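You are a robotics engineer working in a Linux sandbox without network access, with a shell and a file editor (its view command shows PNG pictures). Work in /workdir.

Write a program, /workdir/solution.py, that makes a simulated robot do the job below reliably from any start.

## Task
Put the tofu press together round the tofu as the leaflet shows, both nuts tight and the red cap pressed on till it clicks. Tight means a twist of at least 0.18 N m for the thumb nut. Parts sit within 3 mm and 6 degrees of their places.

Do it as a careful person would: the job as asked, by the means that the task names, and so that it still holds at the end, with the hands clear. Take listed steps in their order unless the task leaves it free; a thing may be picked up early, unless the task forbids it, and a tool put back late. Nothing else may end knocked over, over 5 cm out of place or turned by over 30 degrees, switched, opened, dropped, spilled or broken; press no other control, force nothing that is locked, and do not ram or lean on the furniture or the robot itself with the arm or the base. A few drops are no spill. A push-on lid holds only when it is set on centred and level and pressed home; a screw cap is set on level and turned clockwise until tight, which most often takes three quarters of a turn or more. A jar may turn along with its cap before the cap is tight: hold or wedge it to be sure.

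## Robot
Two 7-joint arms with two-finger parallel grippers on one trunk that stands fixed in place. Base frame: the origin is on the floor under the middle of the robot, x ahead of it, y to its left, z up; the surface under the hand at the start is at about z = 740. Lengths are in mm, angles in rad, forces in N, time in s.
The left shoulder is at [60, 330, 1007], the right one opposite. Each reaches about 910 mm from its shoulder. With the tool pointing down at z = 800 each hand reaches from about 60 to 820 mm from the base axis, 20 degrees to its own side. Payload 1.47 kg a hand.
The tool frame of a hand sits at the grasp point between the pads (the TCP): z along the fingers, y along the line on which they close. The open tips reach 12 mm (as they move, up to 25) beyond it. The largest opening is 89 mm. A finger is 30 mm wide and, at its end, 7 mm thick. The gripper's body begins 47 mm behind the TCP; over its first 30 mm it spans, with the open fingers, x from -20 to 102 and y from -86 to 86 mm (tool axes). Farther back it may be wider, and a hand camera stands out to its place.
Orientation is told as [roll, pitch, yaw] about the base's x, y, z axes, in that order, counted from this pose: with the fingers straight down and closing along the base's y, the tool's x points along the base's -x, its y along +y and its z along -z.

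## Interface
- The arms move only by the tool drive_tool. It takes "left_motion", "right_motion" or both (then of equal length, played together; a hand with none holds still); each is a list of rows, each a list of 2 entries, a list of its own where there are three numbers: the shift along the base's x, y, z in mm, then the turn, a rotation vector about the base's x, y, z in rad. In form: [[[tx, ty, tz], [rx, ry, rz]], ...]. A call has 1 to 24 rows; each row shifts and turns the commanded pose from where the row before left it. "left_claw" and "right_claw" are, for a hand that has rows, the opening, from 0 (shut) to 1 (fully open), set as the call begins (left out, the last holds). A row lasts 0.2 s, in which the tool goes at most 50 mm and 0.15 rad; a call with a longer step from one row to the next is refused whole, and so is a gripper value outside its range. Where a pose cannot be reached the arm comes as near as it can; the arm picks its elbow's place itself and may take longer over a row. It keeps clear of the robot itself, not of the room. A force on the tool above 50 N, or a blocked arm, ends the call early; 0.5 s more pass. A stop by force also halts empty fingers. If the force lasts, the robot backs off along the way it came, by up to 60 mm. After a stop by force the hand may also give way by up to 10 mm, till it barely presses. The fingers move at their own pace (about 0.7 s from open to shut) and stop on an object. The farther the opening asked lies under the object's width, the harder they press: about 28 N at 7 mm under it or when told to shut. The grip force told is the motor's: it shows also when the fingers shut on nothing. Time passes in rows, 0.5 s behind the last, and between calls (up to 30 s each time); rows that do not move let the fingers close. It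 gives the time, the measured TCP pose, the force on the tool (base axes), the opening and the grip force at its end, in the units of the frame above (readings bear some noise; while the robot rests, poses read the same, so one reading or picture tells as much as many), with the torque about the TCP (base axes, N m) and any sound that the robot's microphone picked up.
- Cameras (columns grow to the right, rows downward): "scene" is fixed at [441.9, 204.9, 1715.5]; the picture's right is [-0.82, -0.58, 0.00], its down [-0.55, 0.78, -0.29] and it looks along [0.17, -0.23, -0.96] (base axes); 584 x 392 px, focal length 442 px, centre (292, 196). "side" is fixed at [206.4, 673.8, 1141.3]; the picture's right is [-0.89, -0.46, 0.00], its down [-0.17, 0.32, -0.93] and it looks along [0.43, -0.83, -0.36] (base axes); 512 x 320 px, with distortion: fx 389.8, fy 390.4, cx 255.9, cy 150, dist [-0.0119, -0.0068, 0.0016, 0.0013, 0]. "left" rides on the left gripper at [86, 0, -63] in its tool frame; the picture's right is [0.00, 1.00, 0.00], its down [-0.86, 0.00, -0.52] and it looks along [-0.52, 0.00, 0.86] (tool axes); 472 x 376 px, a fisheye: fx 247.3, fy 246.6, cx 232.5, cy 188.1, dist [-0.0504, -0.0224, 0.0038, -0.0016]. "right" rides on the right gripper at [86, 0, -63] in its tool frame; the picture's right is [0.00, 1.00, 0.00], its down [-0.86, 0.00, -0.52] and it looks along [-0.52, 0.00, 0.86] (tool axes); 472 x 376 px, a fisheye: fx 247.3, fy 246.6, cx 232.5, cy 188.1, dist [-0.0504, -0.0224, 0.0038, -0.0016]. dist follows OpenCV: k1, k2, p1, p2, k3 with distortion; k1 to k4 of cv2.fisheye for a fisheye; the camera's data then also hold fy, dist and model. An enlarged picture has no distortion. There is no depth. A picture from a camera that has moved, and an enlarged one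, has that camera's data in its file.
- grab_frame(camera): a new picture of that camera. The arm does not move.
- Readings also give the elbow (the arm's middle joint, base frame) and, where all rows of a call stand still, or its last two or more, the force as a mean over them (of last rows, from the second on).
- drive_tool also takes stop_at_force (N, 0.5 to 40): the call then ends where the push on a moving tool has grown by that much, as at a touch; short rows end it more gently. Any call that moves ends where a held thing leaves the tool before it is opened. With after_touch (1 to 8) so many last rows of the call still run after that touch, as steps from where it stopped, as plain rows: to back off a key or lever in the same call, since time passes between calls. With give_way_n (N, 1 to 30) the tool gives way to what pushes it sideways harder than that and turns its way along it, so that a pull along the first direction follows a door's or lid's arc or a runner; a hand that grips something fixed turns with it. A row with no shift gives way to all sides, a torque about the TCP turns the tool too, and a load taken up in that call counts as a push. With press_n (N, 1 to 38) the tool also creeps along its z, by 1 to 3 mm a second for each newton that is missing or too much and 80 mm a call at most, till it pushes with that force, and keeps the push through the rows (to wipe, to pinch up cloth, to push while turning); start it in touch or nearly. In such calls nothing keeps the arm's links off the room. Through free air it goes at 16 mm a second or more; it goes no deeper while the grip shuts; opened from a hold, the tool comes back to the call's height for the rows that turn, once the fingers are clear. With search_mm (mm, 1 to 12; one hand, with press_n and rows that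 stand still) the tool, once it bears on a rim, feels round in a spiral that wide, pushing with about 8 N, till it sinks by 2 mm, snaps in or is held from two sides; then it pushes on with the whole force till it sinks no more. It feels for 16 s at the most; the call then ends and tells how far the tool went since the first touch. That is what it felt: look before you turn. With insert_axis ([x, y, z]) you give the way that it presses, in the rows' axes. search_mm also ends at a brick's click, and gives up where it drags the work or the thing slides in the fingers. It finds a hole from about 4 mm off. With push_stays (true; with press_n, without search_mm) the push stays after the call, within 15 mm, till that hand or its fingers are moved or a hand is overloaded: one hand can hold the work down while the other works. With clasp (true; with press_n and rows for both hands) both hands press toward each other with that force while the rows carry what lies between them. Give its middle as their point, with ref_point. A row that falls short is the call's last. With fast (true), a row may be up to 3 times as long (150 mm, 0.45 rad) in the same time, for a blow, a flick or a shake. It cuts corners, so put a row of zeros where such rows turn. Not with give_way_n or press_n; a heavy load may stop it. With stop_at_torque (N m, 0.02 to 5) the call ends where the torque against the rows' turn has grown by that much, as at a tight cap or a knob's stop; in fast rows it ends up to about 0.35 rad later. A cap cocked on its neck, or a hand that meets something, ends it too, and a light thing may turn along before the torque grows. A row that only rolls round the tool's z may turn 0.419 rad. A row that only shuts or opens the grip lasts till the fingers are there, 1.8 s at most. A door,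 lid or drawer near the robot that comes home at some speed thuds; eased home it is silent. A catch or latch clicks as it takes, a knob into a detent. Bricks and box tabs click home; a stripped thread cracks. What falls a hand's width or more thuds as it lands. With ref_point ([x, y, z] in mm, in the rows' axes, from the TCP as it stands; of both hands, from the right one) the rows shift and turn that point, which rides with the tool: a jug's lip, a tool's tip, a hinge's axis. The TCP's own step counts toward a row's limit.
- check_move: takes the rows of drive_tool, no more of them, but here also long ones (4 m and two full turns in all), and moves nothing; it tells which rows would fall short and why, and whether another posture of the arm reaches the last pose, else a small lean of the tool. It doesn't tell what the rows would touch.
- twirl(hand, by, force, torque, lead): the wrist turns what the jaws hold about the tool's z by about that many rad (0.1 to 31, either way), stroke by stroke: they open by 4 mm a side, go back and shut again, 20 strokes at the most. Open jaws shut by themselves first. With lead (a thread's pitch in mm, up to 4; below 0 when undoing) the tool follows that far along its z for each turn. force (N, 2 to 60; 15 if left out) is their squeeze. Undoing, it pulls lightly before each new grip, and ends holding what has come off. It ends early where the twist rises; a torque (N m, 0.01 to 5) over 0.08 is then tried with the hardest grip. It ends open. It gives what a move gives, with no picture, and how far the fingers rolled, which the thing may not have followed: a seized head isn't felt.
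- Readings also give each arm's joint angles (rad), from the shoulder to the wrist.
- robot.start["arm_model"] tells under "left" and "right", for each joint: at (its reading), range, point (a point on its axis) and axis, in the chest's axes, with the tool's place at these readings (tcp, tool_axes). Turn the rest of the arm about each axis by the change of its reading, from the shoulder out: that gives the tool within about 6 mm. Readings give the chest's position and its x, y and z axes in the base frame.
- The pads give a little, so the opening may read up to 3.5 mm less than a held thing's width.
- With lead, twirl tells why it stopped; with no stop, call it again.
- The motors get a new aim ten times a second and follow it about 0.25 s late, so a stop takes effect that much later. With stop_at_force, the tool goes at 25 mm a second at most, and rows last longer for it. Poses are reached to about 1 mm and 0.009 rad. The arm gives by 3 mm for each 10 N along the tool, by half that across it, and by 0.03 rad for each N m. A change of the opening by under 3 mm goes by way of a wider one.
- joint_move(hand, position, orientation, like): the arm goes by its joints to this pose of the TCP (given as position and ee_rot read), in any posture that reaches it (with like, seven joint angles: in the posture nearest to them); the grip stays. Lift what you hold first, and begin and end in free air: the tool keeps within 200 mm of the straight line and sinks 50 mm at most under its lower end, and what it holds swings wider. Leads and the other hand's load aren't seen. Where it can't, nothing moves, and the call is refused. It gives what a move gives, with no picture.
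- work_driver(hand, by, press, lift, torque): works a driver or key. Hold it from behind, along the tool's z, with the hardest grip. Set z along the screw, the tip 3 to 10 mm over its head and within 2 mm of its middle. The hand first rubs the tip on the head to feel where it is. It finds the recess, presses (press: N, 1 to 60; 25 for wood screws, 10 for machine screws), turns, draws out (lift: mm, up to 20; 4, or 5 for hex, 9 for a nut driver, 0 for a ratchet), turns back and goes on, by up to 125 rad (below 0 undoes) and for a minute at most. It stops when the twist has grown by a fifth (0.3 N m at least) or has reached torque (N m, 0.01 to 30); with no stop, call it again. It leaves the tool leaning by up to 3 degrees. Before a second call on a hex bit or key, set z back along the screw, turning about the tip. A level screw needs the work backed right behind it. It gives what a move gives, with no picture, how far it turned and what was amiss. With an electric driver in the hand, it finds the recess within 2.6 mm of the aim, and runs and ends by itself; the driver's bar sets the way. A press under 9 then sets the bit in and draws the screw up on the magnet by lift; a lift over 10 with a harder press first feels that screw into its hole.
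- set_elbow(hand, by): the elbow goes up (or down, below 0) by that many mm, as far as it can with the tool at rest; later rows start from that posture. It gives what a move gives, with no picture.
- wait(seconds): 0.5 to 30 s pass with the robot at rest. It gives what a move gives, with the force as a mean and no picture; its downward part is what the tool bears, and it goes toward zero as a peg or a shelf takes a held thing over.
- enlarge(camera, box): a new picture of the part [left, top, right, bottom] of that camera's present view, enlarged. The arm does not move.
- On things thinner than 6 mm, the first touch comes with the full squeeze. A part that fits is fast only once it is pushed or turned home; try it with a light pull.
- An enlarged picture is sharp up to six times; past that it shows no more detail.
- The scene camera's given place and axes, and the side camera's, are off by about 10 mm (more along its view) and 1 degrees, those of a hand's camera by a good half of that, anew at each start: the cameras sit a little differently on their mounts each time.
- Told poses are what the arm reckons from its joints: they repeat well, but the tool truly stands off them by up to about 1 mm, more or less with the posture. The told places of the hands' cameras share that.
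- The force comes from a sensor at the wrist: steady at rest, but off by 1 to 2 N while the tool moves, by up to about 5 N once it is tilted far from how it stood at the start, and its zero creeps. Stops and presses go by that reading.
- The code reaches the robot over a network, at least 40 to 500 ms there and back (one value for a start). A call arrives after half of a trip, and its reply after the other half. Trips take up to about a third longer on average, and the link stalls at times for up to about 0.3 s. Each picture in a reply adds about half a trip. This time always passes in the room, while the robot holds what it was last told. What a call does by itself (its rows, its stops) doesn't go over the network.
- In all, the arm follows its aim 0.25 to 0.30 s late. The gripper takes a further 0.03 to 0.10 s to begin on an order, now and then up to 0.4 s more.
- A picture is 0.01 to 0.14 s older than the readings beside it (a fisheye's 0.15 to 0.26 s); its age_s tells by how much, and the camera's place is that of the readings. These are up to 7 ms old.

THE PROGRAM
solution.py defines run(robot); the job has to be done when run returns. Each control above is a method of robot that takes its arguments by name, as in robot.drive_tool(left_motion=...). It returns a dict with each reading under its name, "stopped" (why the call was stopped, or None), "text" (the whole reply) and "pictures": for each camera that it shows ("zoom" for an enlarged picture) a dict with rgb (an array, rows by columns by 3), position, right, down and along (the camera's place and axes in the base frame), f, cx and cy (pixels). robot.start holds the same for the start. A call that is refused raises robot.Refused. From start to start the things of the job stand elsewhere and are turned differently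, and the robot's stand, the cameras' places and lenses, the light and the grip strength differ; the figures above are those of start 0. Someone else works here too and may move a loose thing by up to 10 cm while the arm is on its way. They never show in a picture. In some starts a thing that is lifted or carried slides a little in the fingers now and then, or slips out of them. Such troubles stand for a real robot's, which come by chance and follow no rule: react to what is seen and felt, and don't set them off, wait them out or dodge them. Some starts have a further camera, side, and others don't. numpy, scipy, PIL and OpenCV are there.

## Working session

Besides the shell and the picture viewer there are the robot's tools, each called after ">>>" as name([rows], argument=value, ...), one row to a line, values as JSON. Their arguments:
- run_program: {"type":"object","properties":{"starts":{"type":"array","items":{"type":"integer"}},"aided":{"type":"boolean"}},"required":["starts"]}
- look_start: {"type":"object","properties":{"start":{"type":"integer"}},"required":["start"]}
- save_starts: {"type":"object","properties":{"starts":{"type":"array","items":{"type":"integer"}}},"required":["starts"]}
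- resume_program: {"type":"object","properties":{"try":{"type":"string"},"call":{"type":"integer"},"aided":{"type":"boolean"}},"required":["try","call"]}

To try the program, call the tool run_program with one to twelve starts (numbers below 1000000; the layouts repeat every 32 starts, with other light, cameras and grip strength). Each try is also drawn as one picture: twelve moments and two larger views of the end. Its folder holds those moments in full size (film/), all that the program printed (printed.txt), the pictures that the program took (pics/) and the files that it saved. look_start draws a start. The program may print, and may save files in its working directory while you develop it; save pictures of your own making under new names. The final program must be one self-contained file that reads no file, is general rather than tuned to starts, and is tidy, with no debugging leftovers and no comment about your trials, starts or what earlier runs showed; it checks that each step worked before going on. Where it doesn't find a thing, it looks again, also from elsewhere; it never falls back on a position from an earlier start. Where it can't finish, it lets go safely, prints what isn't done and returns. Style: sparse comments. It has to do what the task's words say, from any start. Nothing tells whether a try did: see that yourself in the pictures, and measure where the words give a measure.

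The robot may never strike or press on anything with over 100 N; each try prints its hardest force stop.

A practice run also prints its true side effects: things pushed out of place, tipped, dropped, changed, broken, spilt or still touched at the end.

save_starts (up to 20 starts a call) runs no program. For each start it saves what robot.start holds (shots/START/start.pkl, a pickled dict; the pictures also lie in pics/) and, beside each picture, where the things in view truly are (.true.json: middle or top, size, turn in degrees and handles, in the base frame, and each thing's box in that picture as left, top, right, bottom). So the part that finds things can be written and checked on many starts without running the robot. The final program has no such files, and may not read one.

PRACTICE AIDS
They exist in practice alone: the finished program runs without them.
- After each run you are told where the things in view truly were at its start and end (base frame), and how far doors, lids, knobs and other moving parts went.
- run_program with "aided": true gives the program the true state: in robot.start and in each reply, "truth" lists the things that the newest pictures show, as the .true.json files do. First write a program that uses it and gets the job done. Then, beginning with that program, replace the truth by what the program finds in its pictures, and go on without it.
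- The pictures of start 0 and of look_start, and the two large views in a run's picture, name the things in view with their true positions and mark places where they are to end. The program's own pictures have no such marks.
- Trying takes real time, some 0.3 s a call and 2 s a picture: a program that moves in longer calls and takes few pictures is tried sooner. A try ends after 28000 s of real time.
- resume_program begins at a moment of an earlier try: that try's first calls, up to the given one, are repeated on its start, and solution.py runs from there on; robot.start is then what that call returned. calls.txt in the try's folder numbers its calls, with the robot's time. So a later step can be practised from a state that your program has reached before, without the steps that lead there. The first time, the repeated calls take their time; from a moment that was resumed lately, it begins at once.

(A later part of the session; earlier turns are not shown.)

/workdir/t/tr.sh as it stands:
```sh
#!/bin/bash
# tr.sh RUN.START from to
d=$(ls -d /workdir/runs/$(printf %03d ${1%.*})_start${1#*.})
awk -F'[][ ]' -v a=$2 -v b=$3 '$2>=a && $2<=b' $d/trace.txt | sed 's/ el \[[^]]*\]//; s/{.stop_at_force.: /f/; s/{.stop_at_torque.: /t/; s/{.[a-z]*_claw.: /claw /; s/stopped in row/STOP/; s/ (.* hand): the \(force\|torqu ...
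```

```bash
cd /workdir && t/tr.sh 21.36 312 425 | grep -v "set_elbow" | grep -v "  \. [lr] .*9[34][09]\.[0-9]\] F" | cut -c1-150; grep -n "j7 -\?\(3\.0\)\|joint_move" runs/021_start*/trace.txt | cut -c1-220
```

```text
[312 456s]    fit bar 1.00 [475.8  14.7 740.1] 33.2 [-0. -0.] d [ 0.6 -1.3  0.1] err [-0.2 -0.3  0.1] -0.8 tilt 0/0
[312 456s]    fit base 0.93 [636.2 -72.5 739.7] -41.4 [ 0. -0.] d [ 0.2 -2.2  0. ] err [-0.8 -2.5  0.2] -0.4 tilt 0/0
[313 456s] chose right tilt 0 cost 0.00 open 44 
[314 458s]   . r 4 [  0.4  -2.2 -53. ]  [475.3, 15.1, 789.9] F [0.4, 0.0, 0.6] M 0.01 w 43.9 0.1 j7 0.108 
[315 459s]   . r 2 [ 0.2 -0.2 -2. ]  [476.0, 14.0, 787.6] F [0.3, -0.1, 0.4] M 0.01 w 43.9 0.1 j7 0.106 
[316 459s]    fit bar 1.00 [475.9  14.7 740.1] 33.1 [-0. -0.] d [ 0.1  0.  -0. ] err [-0.1 -0.3  0.1] -0.9 tilt 0/0
[317 461s]   . r 7 [ -0.1   0.7 -19.7] f4} [475.7, 14.8, 768.2] F [0.4, -0.2, 0.8] M 0.01 w 43.9 0.1 j7 0.108 
[318 463s]   . r 1 [0. 0. 0.] claw 19.0} [475.8, 14.8, 768.4] F [0.3, -0.1, 0.4] M 0.01 w 26.1 27.5 j7 0.099 
[319 465s]   . r 6 [ 0.  0. 25.] f8} [476.2, 15.4, 793.5] F [0.1, -0.1, 0.5] M 0.0 w 19.5 0.0 j7 0.101 
[319 465s] !! SETBACK the bar has slipped out of the right hand
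[319 465s] -- clear_hands real 709 cpu 72
[320 466s]   . r 11 [ -82.2 -193.9  131.5]  [477.2, 16.0, 796.0] F [0.9, 0.2, 2.7] M 0.0 w 19.5 0.0 j7 0.103 STOP 1 (right hand): the held thing
[320 466s] !! SETBACK the right hand was stopped: STOP 1 (right hand): the held thing left the tool
[320 466s] -- clear_hands real 710 cpu 72
[321 469s]   . r 11 [ -82.7 -194.1  129. ]  [392.7, -179.1, 922.4] F [0.0, -0.1, 0.3] M 0.0 w 19.5 0.1 j7 0.325 
[322 470s]   . r 4 [ -45.4 -110.     2.6]  [347.3, -288.2, 925.3] F [0.5, 0.1, 0.4] M 0.01 w 19.5 0.0 j7 0.394 
[323 472s]   . r 4 [-35.5 -84.1  81.8]  [312.9, -372.3, 1006.7] F [0.4, -0.1, 0.4] M 0.01 w 19.5 0.1 j7 0.387 
[325 476s]   . r 4 [-13.  -27.7   0.2]  [299.0, -400.4, 1007.5] F [0.4, 0.0, 0.3] M 0.01 w 19.5 0.1 j7 0.271 
[326 476s] -- search bar real 720 cpu 72
[328 476s] -- inspect bar real 724 cpu 73
[329 479s]   . l 1 [0. 0. 0.] claw 88.9} [300.3, 400.1, 1007.1] F [0.5, -0.6, -0.7] M 0.01 w 88.8 0.2 j7 0.093 
[342 501s] GATHER bar v105 [470.0, 9.0, 760.0] [477.0, 14.8, 758.5] err [ 1.  -1.2 10.5] -33.0 tilt 0/0
[350 515s] MADE_OUT bar v109 [477.0, 14.8, 758.5] ((0, 0, 0), array([476.2,  15.7, 740. ]), 'err [ 0.2 -0.3  0. ] 0.3 tilt 0/0')
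[350 515s] == mount bar real 768 cpu 77
[350 515s] -- check_stack real 768 cpu 77
[353 524s]   . l 7 [-43.7  86.2  67.5]  [299.8, 399.2, 1007.7] F [0.6, -0.6, -0.8] M 0.01 w 88.8 0.0 j7 2.3 
[354 525s]   . r 1 [0. 0. 0.] claw 88.9} [299.1, -400.3, 1007.4] F [0.3, 0.0, 0.4] M 0.0 w 88.8 0.1 j7 0.271 
[366 545s]    fit base 0.94 [636.6 -70.4 739.8] -41.3 [ 0.1 -0. ] d [0.4 2.  0.1] err [-0.3 -0.5  0.3] -0.3 tilt 0/0
[366 545s]    fit plate 0.94 [639.8 -63.3 815.7] -41.3 [ 0.1 -0. ] d [-2.1  1.2 -0.1] err [-1.2 -0.3 -0.3] -0.3 tilt 0/0
[366 545s] !! SETBACK the plate has left its place
[366 545s] -- clear_hands real 799 cpu 78
[370 552s]   . r 6 [-43.3 -49.8  66.4]  [300.3, -400.5, 1007.6] F [0.6, -0.2, 0.4] M 0.0 w 88.8 0.1 j7 -1.976 
[371 552s] -- search plate real 810 cpu 78
[373 552s] -- inspect plate real 814 cpu 79
[384 572s] GATHER plate v120 [658.0, -58.0, 760.0] [638.3, -63.7, 816.0] err [ -2.7  -0.7 -17. ] 41.0 tilt 0/0
[395 589s] MADE_OUT plate v124 [638.3, -63.7, 816.0] ((0, 0, 0), array([640. , -63.4, 815.3]), 'err [-1.  -0.4 -0.7] -0.4 tilt 0/0')
[395 589s] == mount plate real 853 cpu 82
[396 589s] == mount bar real 856 cpu 83
[396 589s] -- check_stack real 857 cpu 83
[406 608s]    fit base 0.94 [636.5 -70.5 740. ] -41.3 [ 0.1 -0. ] d [-0.1 -0.1  0.2] err [-0.5 -0.6  0.5] -0.3 tilt 0/0
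[406 608s]    fit plate 0.93 [639.8 -63.4 815.9] -41.1 [ 0.1 -0. ] d [-2.   1.2 -0.1] err [-1.1 -0.4 -0.1] -0.1 tilt 0/0
[406 608s] -- take bar real 876 cpu 83
[407 608s] chose right tilt 0 cost 0.00 open 44 
[408 613s]   . r 17 [-132.8  111.5  -14.7]  [493.0, 2.5, 925.2] F [0.7, 0.2, 0.5] M 0.0 w 88.8 0.0 j7 0.353 
[409 615s]   . r 7 [-16.8  13.2 -82.3]  [475.7, 15.5, 842.4] F [0.7, 0.0, 0.5] M 0.0 w 88.8 0.0 j7 0.129 
[410 616s]   . r 1 [0. 0. 0.] claw 44.0} [475.7, 15.6, 842.6] F [0.5, 0.0, 0.5] M 0.01 w 43.9 0.1 j7 0.129 
[411 616s]    fit bar 1.00 [475.8  15.6 740.1] 33.0 [-0. -0.] d [-0.4 -0.1  0.1] err [-0.2 -0.4  0.1] -0.0 tilt 0/0
[411 616s]    fit base 0.92 [636.5 -72.3 739.9] -41.4 [ 0. -0.] d [ 0.  -1.7 -0. ] err [-0.5 -2.3  0.4] -0.4 tilt 0/0
[412 616s] chose right tilt 0 cost 0.00 open 44 
[413 618s]   . r 4 [  0.1   0.  -52.7]  [475.8, 16.0, 790.1] F [0.5, -0.1, 0.6] M 0.01 w 43.9 0.1 j7 0.134 
[414 619s]   . r 2 [-0.  -0.2 -2.1]  [475.8, 16.0, 788.1] F [0.4, 0.0, 0.5] M 0.0 w 43.9 0.1 j7 0.134 
[415 619s]    fit bar 1.00 [475.4  15.8 740.1] 32.9 [-0. -0.] d [-0.4  0.2  0. ] err [-0.6 -0.2  0.1] -0.1 tilt 0/0
[416 621s]   . r 7 [ -0.4  -0.2 -20.2] f4} [475.1, 15.6, 767.5] F [0.4, 0.0, 0.8] M 0.0 w 43.9 0.0 j7 0.138 
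[417 623s]   . r 1 [0. 0. 0.] claw 19.0} [475.1, 15.3, 767.4] F [0.5, 0.3, 0.4] M 0.01 w 26.1 27.9 j7 0.129 
[418 624s]   . r 6 [ 0.  0. 25.] f8} [475.4, 15.0, 792.8] F [0.6, -0.2, -0.2] M 0.01 w 26.1 27.5 j7 0.127 
[419 624s]    moved cross bar [476.  16. 773.] -147.0 0
[420 624s]    fit bar 1.00 [475.2  15.8 765.5] 32.9 [-0.1 -0.3] d [-0.5  0.4 -0. ] err [-0.8 -0.2  0.5] -0.1 tilt 0/0
[421 624s] -- insert right real 899 cpu 85
[422 631s]   . r 22 [165.7 -81.7 132.4]  [640.9, -66.2, 925.2] F [0.5, -0.1, 0.1] M 0.01 w 26.1 27.1 j7 1.072 
[423 631s]    moved cross bar [641. -66. 904.] 139.0 1
[424 631s]    fit bar 0.64 [641.  -66.2 897.9] -41.6 [0.4 0.2] d [-0.4 -0.4  0. ] err [ 0.  -0.2  1.9] -0.6 tilt 0/1
[424 631s]    fit bar 0.91 [640.7 -66.5 897.2] -41.3 [-0.1  0.9] d [-0.7 -0.6 -0.7] err [-0.4 -0.4  1.2] -0.3 tilt 1/1
[425 631s]    fit base 1.00 [636.7 -70.7 739.7] -41.3 [ 0. -0.] d [ 0.2  1.5 -0.2] err [-0.3 -0.7  0.2] -0.3 tilt 0/0
runs/021_start38/trace.txt:2:[1 2s]   . r set_elbow [0. 0. 0.] {'by': 200} [556.7, -321.1, 992.6] F [-0.1, 0.1, -0.1] M -0.01 w 88.8 0.0 j7 -3.049 el [ 2.28 -0.12 -2.22  1.88 -0.1   1.19]  right hand out of reach, approa
runs/021_start38/trace.txt:6:[5 13s]   . r joint_move [0. 0. 0.]  [300.7, -399.4, 1006.5] F [0.0, 0.1, 0.1] M -0.01 w 88.8 0.1 j7 -2.213 el [-0.4  -0.81  0.09  2.58  0.07  1.37] 
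runs/021_start40/trace.txt:621:[433 672s]   . l 1 [0. 0. 0.]  [411.3, 17.4, 896.4] F [-0.3, 0.8, 0.9] M 0.55 w 31.7 26.9 j7 -3.0 el [ 0.23  0.1   0.51  2.15 -0.06  0.91] 
runs/021_start40/trace.txt:622:[434 673s]   . l 1 [0. 0. 0.] {'left_claw': 42.4} [411.3, 17.4, 896.4] F [0.5, 0.0, 0.0] M -0.01 w 42.7 0.0 j7 -3.011 el [ 0.23  0.1   0.51  2.15 -0.06  0.91] 
runs/021_start41/trace.txt:3:[2 4s]   . l set_elbow [0. 0. 0.] {'by': 200} [488.9, 327.8, 993.6] F [0.0, 0.2, 0.1] M 0.0 w 89.0 0.1 j7 3.051 el [ 2.52  0.19 -2.56  2.13  0.11  1.17]  left hand out of reach, approached as
runs/021_start41/trace.txt:5:[4 11s]   . l joint_move [0. 0. 0.]  [299.4, 399.6, 1006.4] F [-0.1, 0.0, -0.1] M 0.01 w 89.0 0.0 j7 1.984 el [-0.4  -0.82  0.08  2.59  0.07  1.37] 
runs/021_start42/trace.txt:6:[5 11s]   . r joint_move [0. 0. 0.]  [299.8, -399.6, 1006.1] F [0.1, -0.1, 0.0] M -0.01 w 88.8 0.0 j7 -2.009 el [-0.07 -0.83 -0.15  2.59 -0.12  1.37] 
```

```bash
cd /workdir && wc -l src/*.py && cat src/g_job.py
```

```text
   26 src/0_head.py
  164 src/a_geom.py
  130 src/b_parts.py
  312 src/c_vision.py
  206 src/d_arm.py
  249 src/e_table.py
  223 src/f_plan.py
  443 src/g_job.py
 1753 total


# ---------------------------------------------------------------- the job

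ATTEMPTS = 10
PROBES = [(0, 0, 0)] * 2 + [apply(flat(0, 0, 0, turn * DEG), (radius, 0, 0)) for radius, turns in (
    (0.8, (0, 180, 90, 270)), (1.4, (45, 225, 135, 315)), (1.8, (0, 180, 90, 270))) for turn in turns]


class Job:
    def __init__(self, robot):
        self.robot = robot
        self.table = Table(robot)
        self.planner = Planner(self.table)
        self.arms, self.base, self.parts = self.table.arms, self.table.base, self.table.parts
        self.shaken = False     # something may have fallen on what is already put together

    def travel(self, arm, goal):
        arm.sweep(self.planner.way(arm, goal))
        if norm((goal - arm.pose)[:3, 3]) > 3:
            arm.settle(goal, 0)

    def park(self, arm):
        place = arm.shoulder + (240, 70 * arm.side, 0)
        if norm(place - arm.pose[:3, 3]) > 10:
            arm.sweep(self.planner.way(arm, arm.upright(place, np.clip(arm.joints[6] + PI, 1, 5.2))))
            arm.unwind_shoulder()

    def use(self, arm):
        self.park(self.arms[arm is self.arms[0]])
        if not arm.camera.calibrated:
            self.calibrate(arm)
        return arm

    def nearer_arm(self, place):
        return self.use(self.arms[bool(place[1] < 0)])

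    def views_round(self, arm, place, count=4, radius=None):
        """Pictures of a place from all round; with a radius, close ones."""
        if arm.width < 80:
            arm.grip(WIDEST)
        for winding in np.linspace(0.8, 5.4, count)[::1 if arm.joints[6] < 0 else -1]:
            self.travel(arm, self.planner.outlook(arm, place, winding))
            yield self.table.look(arm.camera, radius and arm.camera.fisheye_box(place, radius))

    def calibrate(self, arm):
        """Looks at the base from all round, to learn how the hand's camera sits."""
        sightings, base = [], self.base.pose
        for view in self.views_round(arm, base[:3, 3], 5):
            for guess in self.table.candidates(view, self.base)[:1] + [base]:
                pose = self.table.identify(view, self.base, guess, LOOSE)
                if pose is not None:
                    sightings.append((view, pose))
                    base = flat(*pose[:2, 3], TABLE, yaw_of(pose))
                    break
        if len(sightings) < 4:
            raise Setback(f"the {arm.name} camera does not find the base")
        arm.camera.correction, base = fit_camera(sightings)
        arm.camera.calibrated = True
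        self.table.put(self.base, base)

    def overviews(self):
        for arm, (x, y) in itertools.product(self.arms, ((360, 340), (600, 380), (640, 110), (380, 110))):
            self.park(self.arms[arm is self.arms[0]])
            self.travel(arm, arm.drawn_in(arm.upright((x, y * arm.side, TABLE + 230), 0.5)))
            yield self.table.look(arm.camera)

    def signs_of(self, part):
        """Places where a missing part may be."""
        yield from self.table.patches(self.table.look(self.table.scene), part)
        if part.lost_at is not None:
            yield part.lost_at
        for view in self.overviews():
            yield from self.table.patches(view, part)[:1]

    def inspect(self, part, place):
        arm, kind = self.nearer_arm(place), part.kind
        middle = gather(self.table.without_lookalikes(self.views_round(arm, place), part), kind, place)
        return middle is not None and self.table.make_out(
            self.views_round(self.nearer_arm(middle), middle, radius=1.3 * kind.body.radius + 20), part, middle)

    def search(self, thing):
        """Finds a thing: from afar with the arms out of the way, then with the hands' cameras."""
        for arm in self.arms:
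            self.park(arm)
        if thing in self.table.survey():
            return
        if thing is self.base:
            found = any(self.table.find([view], thing) for view in self.overviews())
        else:
            found = any(self.inspect(thing, place) for place in self.signs_of(thing))
        if not found:
            thing.lost_at = None
            raise Setback(f"the {thing.kind.name} is not to be seen")

    def see_base(self, *views):
        if not self.table.find(views, self.base):
            raise Setback("the base is no longer where it was")

    def choose(self, part, to_seat):
        for direct in (True, False)[not to_seat:]:
            for arm, grasp, seat in self.planner.picks(part, direct)[:12]:
                self.use(arm)
                poses = [part.pose @ grasp.hold] + ([self.base.pose @ seat @ grasp.hold] if direct else [])
                if arm.can_pass(*(p for pose in poses for p in (arm.drawn_in(raised(pose, 100)), pose))):
                    return arm, grasp, seat
        raise Setback(f"no hand gets at the {part.kind.name}")

    def approach(self, part, to_seat):
        """Brings open fingers to just over a part, by sight. Gives arm, grasp and seat."""
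        kind, looked = part.kind, False
        for _ in range(8):
            arm, grasp, seat = self.choose(part, to_seat)
            near = part.pose @ grasp.hold @ frame((0, 0, -grasp.depth))
            hover = arm.drawn_in(raised(near, 55))
            arrived = looked and norm((hover - arm.pose)[:2, 3]) < 25 and norm(turn_of(inv(hover) @ arm.pose)) < 0.25
            if not arrived:
                self.travel(arm, hover)
            if abs(arm.width - grasp.opening) > 1.5:
                arm.grip(grasp.opening)
            if arrived:
                arm.settle(near, 1)
            before, view = part.pose, self.table.look(arm.camera)
            looked = self.table.find([view], part)
            if kind is CAP and abs(before[2, 2]) > 0.99:
                part.pose = shifted(before, (part.pose - before)[:3, 3])
            change = inv(before) @ part.pose
            if arrived and looked and norm(change[:3, 3]) < 3 and norm(turn_of(change)) < 0.08:
                return arm, grasp, seat
            if not arrived and not looked:
                part.lose()
                raise Setback(f"the {kind.name} is no longer where it was")
            for other in self.table.neighbours(part, 60):
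                if not other.mounted:
                    self.table.follow([view], other, 0.85)
        part.lose()
        raise Setback(f"the {kind.name} does not stay put")

    def seize(self, part, to_seat):
        """Shuts the fingers on a part. Gives the arm, and the seat if the grasp serves for putting it there."""
        kind = part.kind
        arm, grasp, seat = self.approach(part, to_seat)
        pick = part.pose @ grasp.hold
        if arm.feel((pick - arm.pose)[:3, 3], 4, step=3)["stopped"] and arm.pose[2, 3] > pick[2, 3] + 3:
            part.lose()
            raise Setback(f"the fingers met something beside the {kind.name}")
        for extra in np.arange(0, 2.5, 0.35):
            arm.grip(grasp.width - kind.squeeze - extra)
            if arm.squeeze > 2.6 or kind is not TOFU:
                break
        if arm.squeeze < 2 or arm.width > grasp.width + 8:
            part.lose()
            raise Setback(f"the fingers did not shut on the {kind.name}")
        arm.load, arm.grasp, arm.held = part, grasp, inv(arm.pose) @ pick @ inv(grasp.shut)
        arm.held[1, 3] = inv(grasp.shut)[1, 3]
        return arm, seat

    def take(self, part, to_seat):
        arm, seat = self.seize(part, to_seat)
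        if arm.feel(LIFT * UP, 8, step=4.5)["stopped"]:
            arm.release().lose()
            raise Setback(f"the {part.kind.name} does not come up")
        self.see_load(arm, *[PINCHED] * (part.kind.period < PI))
        self.table.survey()
        return arm, seat

    def see_load(self, arm, *doubts):
        """Measures how the part lies in the fingers. Gives the picture."""
        kind, views = arm.load.kind, [self.table.look(arm.camera)]
        if kind is BAR:
            views.append(self.table.look(arm.camera, arm.camera.fisheye_box(apply(arm.pose, (85, 0, 12)), 26)))
        best, held, skew = 0, arm.held, turn_of(arm.grasp.shut @ inv(arm.grasp.hold))
        guesses = [arm.pose @ held @ turned(np.eye(4), k * skew, apply(inv(held), (0, 0, 15)))
                   for k in np.linspace(0, 1, 1 + int(norm(skew) / 0.1))]
        for doubt in (*doubts, GRIPPED, FALLEN):
            share, pose = fit(views, kind.shape, guesses, doubt, arm.pose)
            if share > best + 0.07:
                best, arm.held = share, inv(arm.pose) @ pose
            if best > 0.88:
                break
        if best < 0.62:
            arm.held = held
            raise Setback(f"the {kind.name} has shifted in the fingers")
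        return views[0]

    def let_go(self, arm):
        arm.release()
        arm.grip(arm.width + 12)
        if arm.grasp.tips or not arm.grasp.square:
            arm.feel(-arm.pose[:3, 2] * (arm.grasp.depth + 10), 8, step=4.5)
        arm.rise(65)

    def lay_down(self, arm, avoid=()):
        part = arm.load
        goals = (goal for rest in (arm.grasp.rest, DOWN @ arm.held)
                 for goal in itertools.islice(self.planner.free_places(arm, rest, avoid), 20))
        goal = next((goal for goal in goals if arm.can_pass(raised(goal, LIFT), goal)), None)
        if goal is None:
            raise Setback(f"there is no free place for the {part.kind.name}")
        self.travel(arm, raised(goal, 18))
        arm.feel(-24 * UP, 2.5, step=2)
        self.let_go(arm)
        part.pose = self.table.settled(part, raised(part.pose, TABLE - part.kind.body.lowest(part.pose)))
        if arm.grasp.tips or not part.lies_plainly():
            part.lose()

    def move_aside(self, part, avoid=()):
        self.lay_down(self.take(part, False)[0], avoid)
        if part.pose is None:
            self.search(part)

    def draw_base(self, wedged=None):
        """Draws the base by a post, to within reach and off a wedged part."""
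        for in_way, post, shift, passed in self.planner.pulls(wedged):
            if not any(self.planner.post_holds(post, shift)):
                continue
            for part in in_way:
                self.move_aside(part, passed)
            for arm, pose in self.planner.post_holds(post, shift):
                if self.use(arm).can_pass(raised(pose, 50), pose, shifted(pose, shift)):
                    return self.pull_post(arm, inv(self.base.pose) @ pose, shift)
        raise Setback("the base cannot be drawn to a better place")

    def pull_post(self, arm, hold, shift):
        start = self.base.pose
        self.travel(arm, arm.drawn_in(raised(start @ hold, 70)))
        arm.grip(36)
        self.see_base(self.table.look(arm.camera))
        if differ(BASE, start, self.base.pose)[0] > 10:
            raise Setback("the base is no longer where it was")
        arm.settle(raised(self.base.pose @ hold, 50), 1)
        if arm.feel(-50 * UP, 5, step=5)["stopped"]:
            raise Setback("the fingers met something beside the post")
        arm.grip(7)
        if abs(arm.width - 14) > 3:
            raise Setback("the fingers did not shut on the post")
        arm.feel(shift, 25, step=5)
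        self.table.put(self.base, shifted(self.base.pose, (arm.pose - self.base.pose @ hold)[:3, 3] * (1, 1, 0)))
        arm.grip(36)
        arm.rise(80)
        self.see_base(self.table.look(arm.camera))

    def make_room(self, part):
        """Moves away whatever keeps the fingers from a part."""
        for other in self.table.neighbours(part, 30):
            if other is self.base and part not in self.table.on_base():
                self.draw_base(part)
            elif other in self.parts and not other.mounted and self.planner.picks(other, False):
                self.move_aside(other)
            else:
                continue
            part.lose()
            return self.search(part)
        raise Setback(f"no hand gets at the {part.kind.name}")

    def aim(self, arm, seat):
        """Measures base and held part in one picture. Gives the tool's pose with the part on its seat."""
        for attempt in range(4):
            goal = flat(*self.base.pose[:3, 3], yaw_of(self.base.pose)) @ seat @ inv(arm.held)
            over = raised(goal, arm.load.entry + 23)
            if attempt and norm((over - arm.pose)[:3, 3]) < 8:
                return goal
            if arm.slack(over) < -8 or self.table.room(arm, raised(goal, 6), arm.width) < 4:
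                break
            self.travel(arm, over)
            near_end = arm.camera.fisheye_box((*apply(arm.pose, (110, 0, 0))[:2], TABLE + 30), 80)
            self.see_base(self.see_load(arm, STEADY), self.table.look(arm.camera, near_end))
        raise Setback(f"the {arm.load.kind.name} cannot be put in as it is held")

    def insert(self, arm, seat):
        """Lowers the held part onto its seat; a cap or a nut only as far as it goes by itself."""
        part = arm.load
        near_enough = {NUT: 9.5, GRID: 3}.get(part.kind, 4.5)
        for offset in PROBES:
            goal = self.aim(arm, seat @ frame(offset))
            arm.settle(raised(goal, part.entry + 4), 3 if part.kind in (GRID, BAR, NUT) else 1)
            for force in (3, 6, 6):
                arm.feel((goal[2, 3] - 4 - arm.pose[2, 3]) * UP, force, step=1.5)
                short = arm.pose[2, 3] - goal[2, 3]
                if short < near_enough:
                    return
                if part.kind is not BAR or short > part.entry - 1:
                    break
            arm.rise(part.entry + 23 - short)
        raise Setback(f"the {part.kind.name} does not go down onto its seat")

    def press_home(self, arm):
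        arm.load.fast = any(arm.feel(-18 * UP, force).get("heard") for force in (16, 22))
        if not arm.load.fast:
            raise Setback("the cap did not click")
        self.let_go(arm)

    def screw_down(self, arm):
        """Runs the held nut down its stud, stroke by stroke, and tightens it."""
        def off_centre():
            return arm.pose[:3, :3] @ arm.held[:3, 3] * (1, 1, 0)

        arm.spin(arm.stroke(), PITCH, stop_at_torque=0.15, ref_point=off_centre().tolist())
        nut = arm.release()
        for stroke in range(14):
            arm.grip(NUT_WIDTH + 11)
            if stroke == 0:
                arm.drive([(off_centre(), (0, 0, 0))])
            arm.spin(-(arm.stroke(-1) // NUT.period) * NUT.period)
            arm.grip(NUT_WIDTH - 3)
            if arm.squeeze < 1:
                break
            if arm.spin(arm.stroke(), PITCH, stop_at_torque=0.15) and self.tighten(arm):
                nut.fast = True
                arm.grip(NUT_WIDTH + 12)
                arm.rise(65)
                arm.spin(min(0, arm.stroke()))
                return
        nut.lose()
        raise Setback("the nut does not get tight")

    def tighten(self, arm):
        """Turns with the hardest grip till the twist is well over the mark or the jaws begin to give."""
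        arm.grip(0)
        flats, twists = arm.width, []
        while arm.stroke() > -0.3 and len(twists) < 30:
            arm.spin(0.06)
            twists.append(arm.twist)
            flats, twist = min(flats, arm.width), np.mean(twists[-5:])
            if len(twists) > 6 and twist > 0.4 or arm.width > flats + 0.9:
                return twist > 0.2
            if len(twists) > 8 and twist < 0.06:
                break
        return False

    def sits(self, views, part):
        """Whether the pictures show a part in its place."""
        seat = self.base.pose @ part.seat
        turns = np.arange(3) * NUT.period / 3 if part.kind is NUT else [0]
        share, part.pose = self.table.measure(views, part, [seat @ flat(0, 0, 0, turn) for turn in turns])
        return share > 0.55 and self.table.on_seat(part)

    def verify(self, arm, part):
        view = self.table.look(arm.camera)
        self.see_base(view)
        if not self.sits([view], part):
            part.lose()
            raise Setback(f"the {part.kind.name} does not sit in its place")
        part.mounted = True

    def check_stack(self):
        """Looks whether the uppermost of the loosely stacked parts is still in its place."""
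        for part in [part for part in self.parts if part.mounted and not part.fast][-1:]:
            place = self.base.pose[:3, 3]
            views = list(self.views_round(self.nearer_arm(place), place))
            self.see_base(*views)
            if not self.sits(views, part):
                part.lose()
                raise Setback(f"the {part.kind.name} has left its place")
        self.shaken = False

    def get_bearings(self):
        self.search(self.base)
        self.park(self.nearer_arm(self.base.pose[:3, 3]))
        self.table.align_scene()

    def fetch(self, part):
        """Takes a part in a grasp that serves for its seat; frees, rights or shifts it first where need be."""
        for _ in range(7):
            if not self.planner.picks(part, False):
                self.make_room(part)
            elif self.shaken and not part.lies_plainly():
                self.move_aside(part)
            else:
                if self.shaken:
                    self.check_stack()
                if not self.planner.workable(self.base.pose):
                    self.draw_base()
                self.table.pair_nuts()
                arm, seat = self.take(part, True)
                if seat is not None:
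                    return arm, seat
                self.lay_down(arm)
                if part.pose is None:
                    self.search(part)
        raise Setback(f"no hand can bring the {part.kind.name} to its place")

    def mount(self, part):
        if not self.table.on_seat(part):
            part.fast = False
            for other in self.table.on_base()[::-1]:
                if other is not part and not other.mounted:
                    self.move_aside(other)
            arm, seat = self.fetch(part)
            self.insert(arm, seat)
        elif part.kind in (CAP, NUT) and not part.fast:
            arm, _ = self.seize(part, True)
            arm.feel(-3 * UP, 3)
        else:
            part.mounted = True
            return
        {CAP: self.press_home, NUT: self.screw_down}.get(part.kind, self.let_go)(arm)
        self.verify(arm, part)

    def clear_hands(self):
        for arm in sorted(self.arms, key=lambda arm: arm.pose[2, 3]):
            if arm.load and arm.feel(20 * UP, 8, step=4.5)["stopped"]:
                arm.release().lose()
            if arm.load:
                self.table.survey()
                self.lay_down(arm)
            elif arm.squeeze > 1:
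                arm.grip(arm.width + 10)
            self.park(arm)

    def assemble(self):
        setbacks, tidy = collections.Counter(), False
        while todo := [part for part in self.parts if not part.mounted]:
            try:
                if not tidy:
                    self.clear_hands()
                if not self.table.scene.calibrated:
                    self.get_bearings()
                self.table.survey()
                for part in todo:
                    if part.pose is None and (part is todo[0] or part.lost_at is not None):
                        self.search(part)
                self.mount(todo[0])
                tidy = True
            except (Setback, self.robot.Refused) as setback:
                print(f"Setback: {setback}.")
                tidy, self.shaken = False, True
                setbacks[todo[0]] += 1
                if setbacks[todo[0]] == ATTEMPTS:
                    return

    def withdraw(self):
        for _ in range(3):
            with contextlib.suppress(Setback, self.robot.Refused):
                return self.clear_hands()


def run(robot):
    job = Job(robot)
    job.assemble()
    job.withdraw()
    left = [part.kind.name for part in job.parts if not part.mounted]
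    print("Not in place: " + ", ".join(left) + "." if left else "The press is put together.")
```

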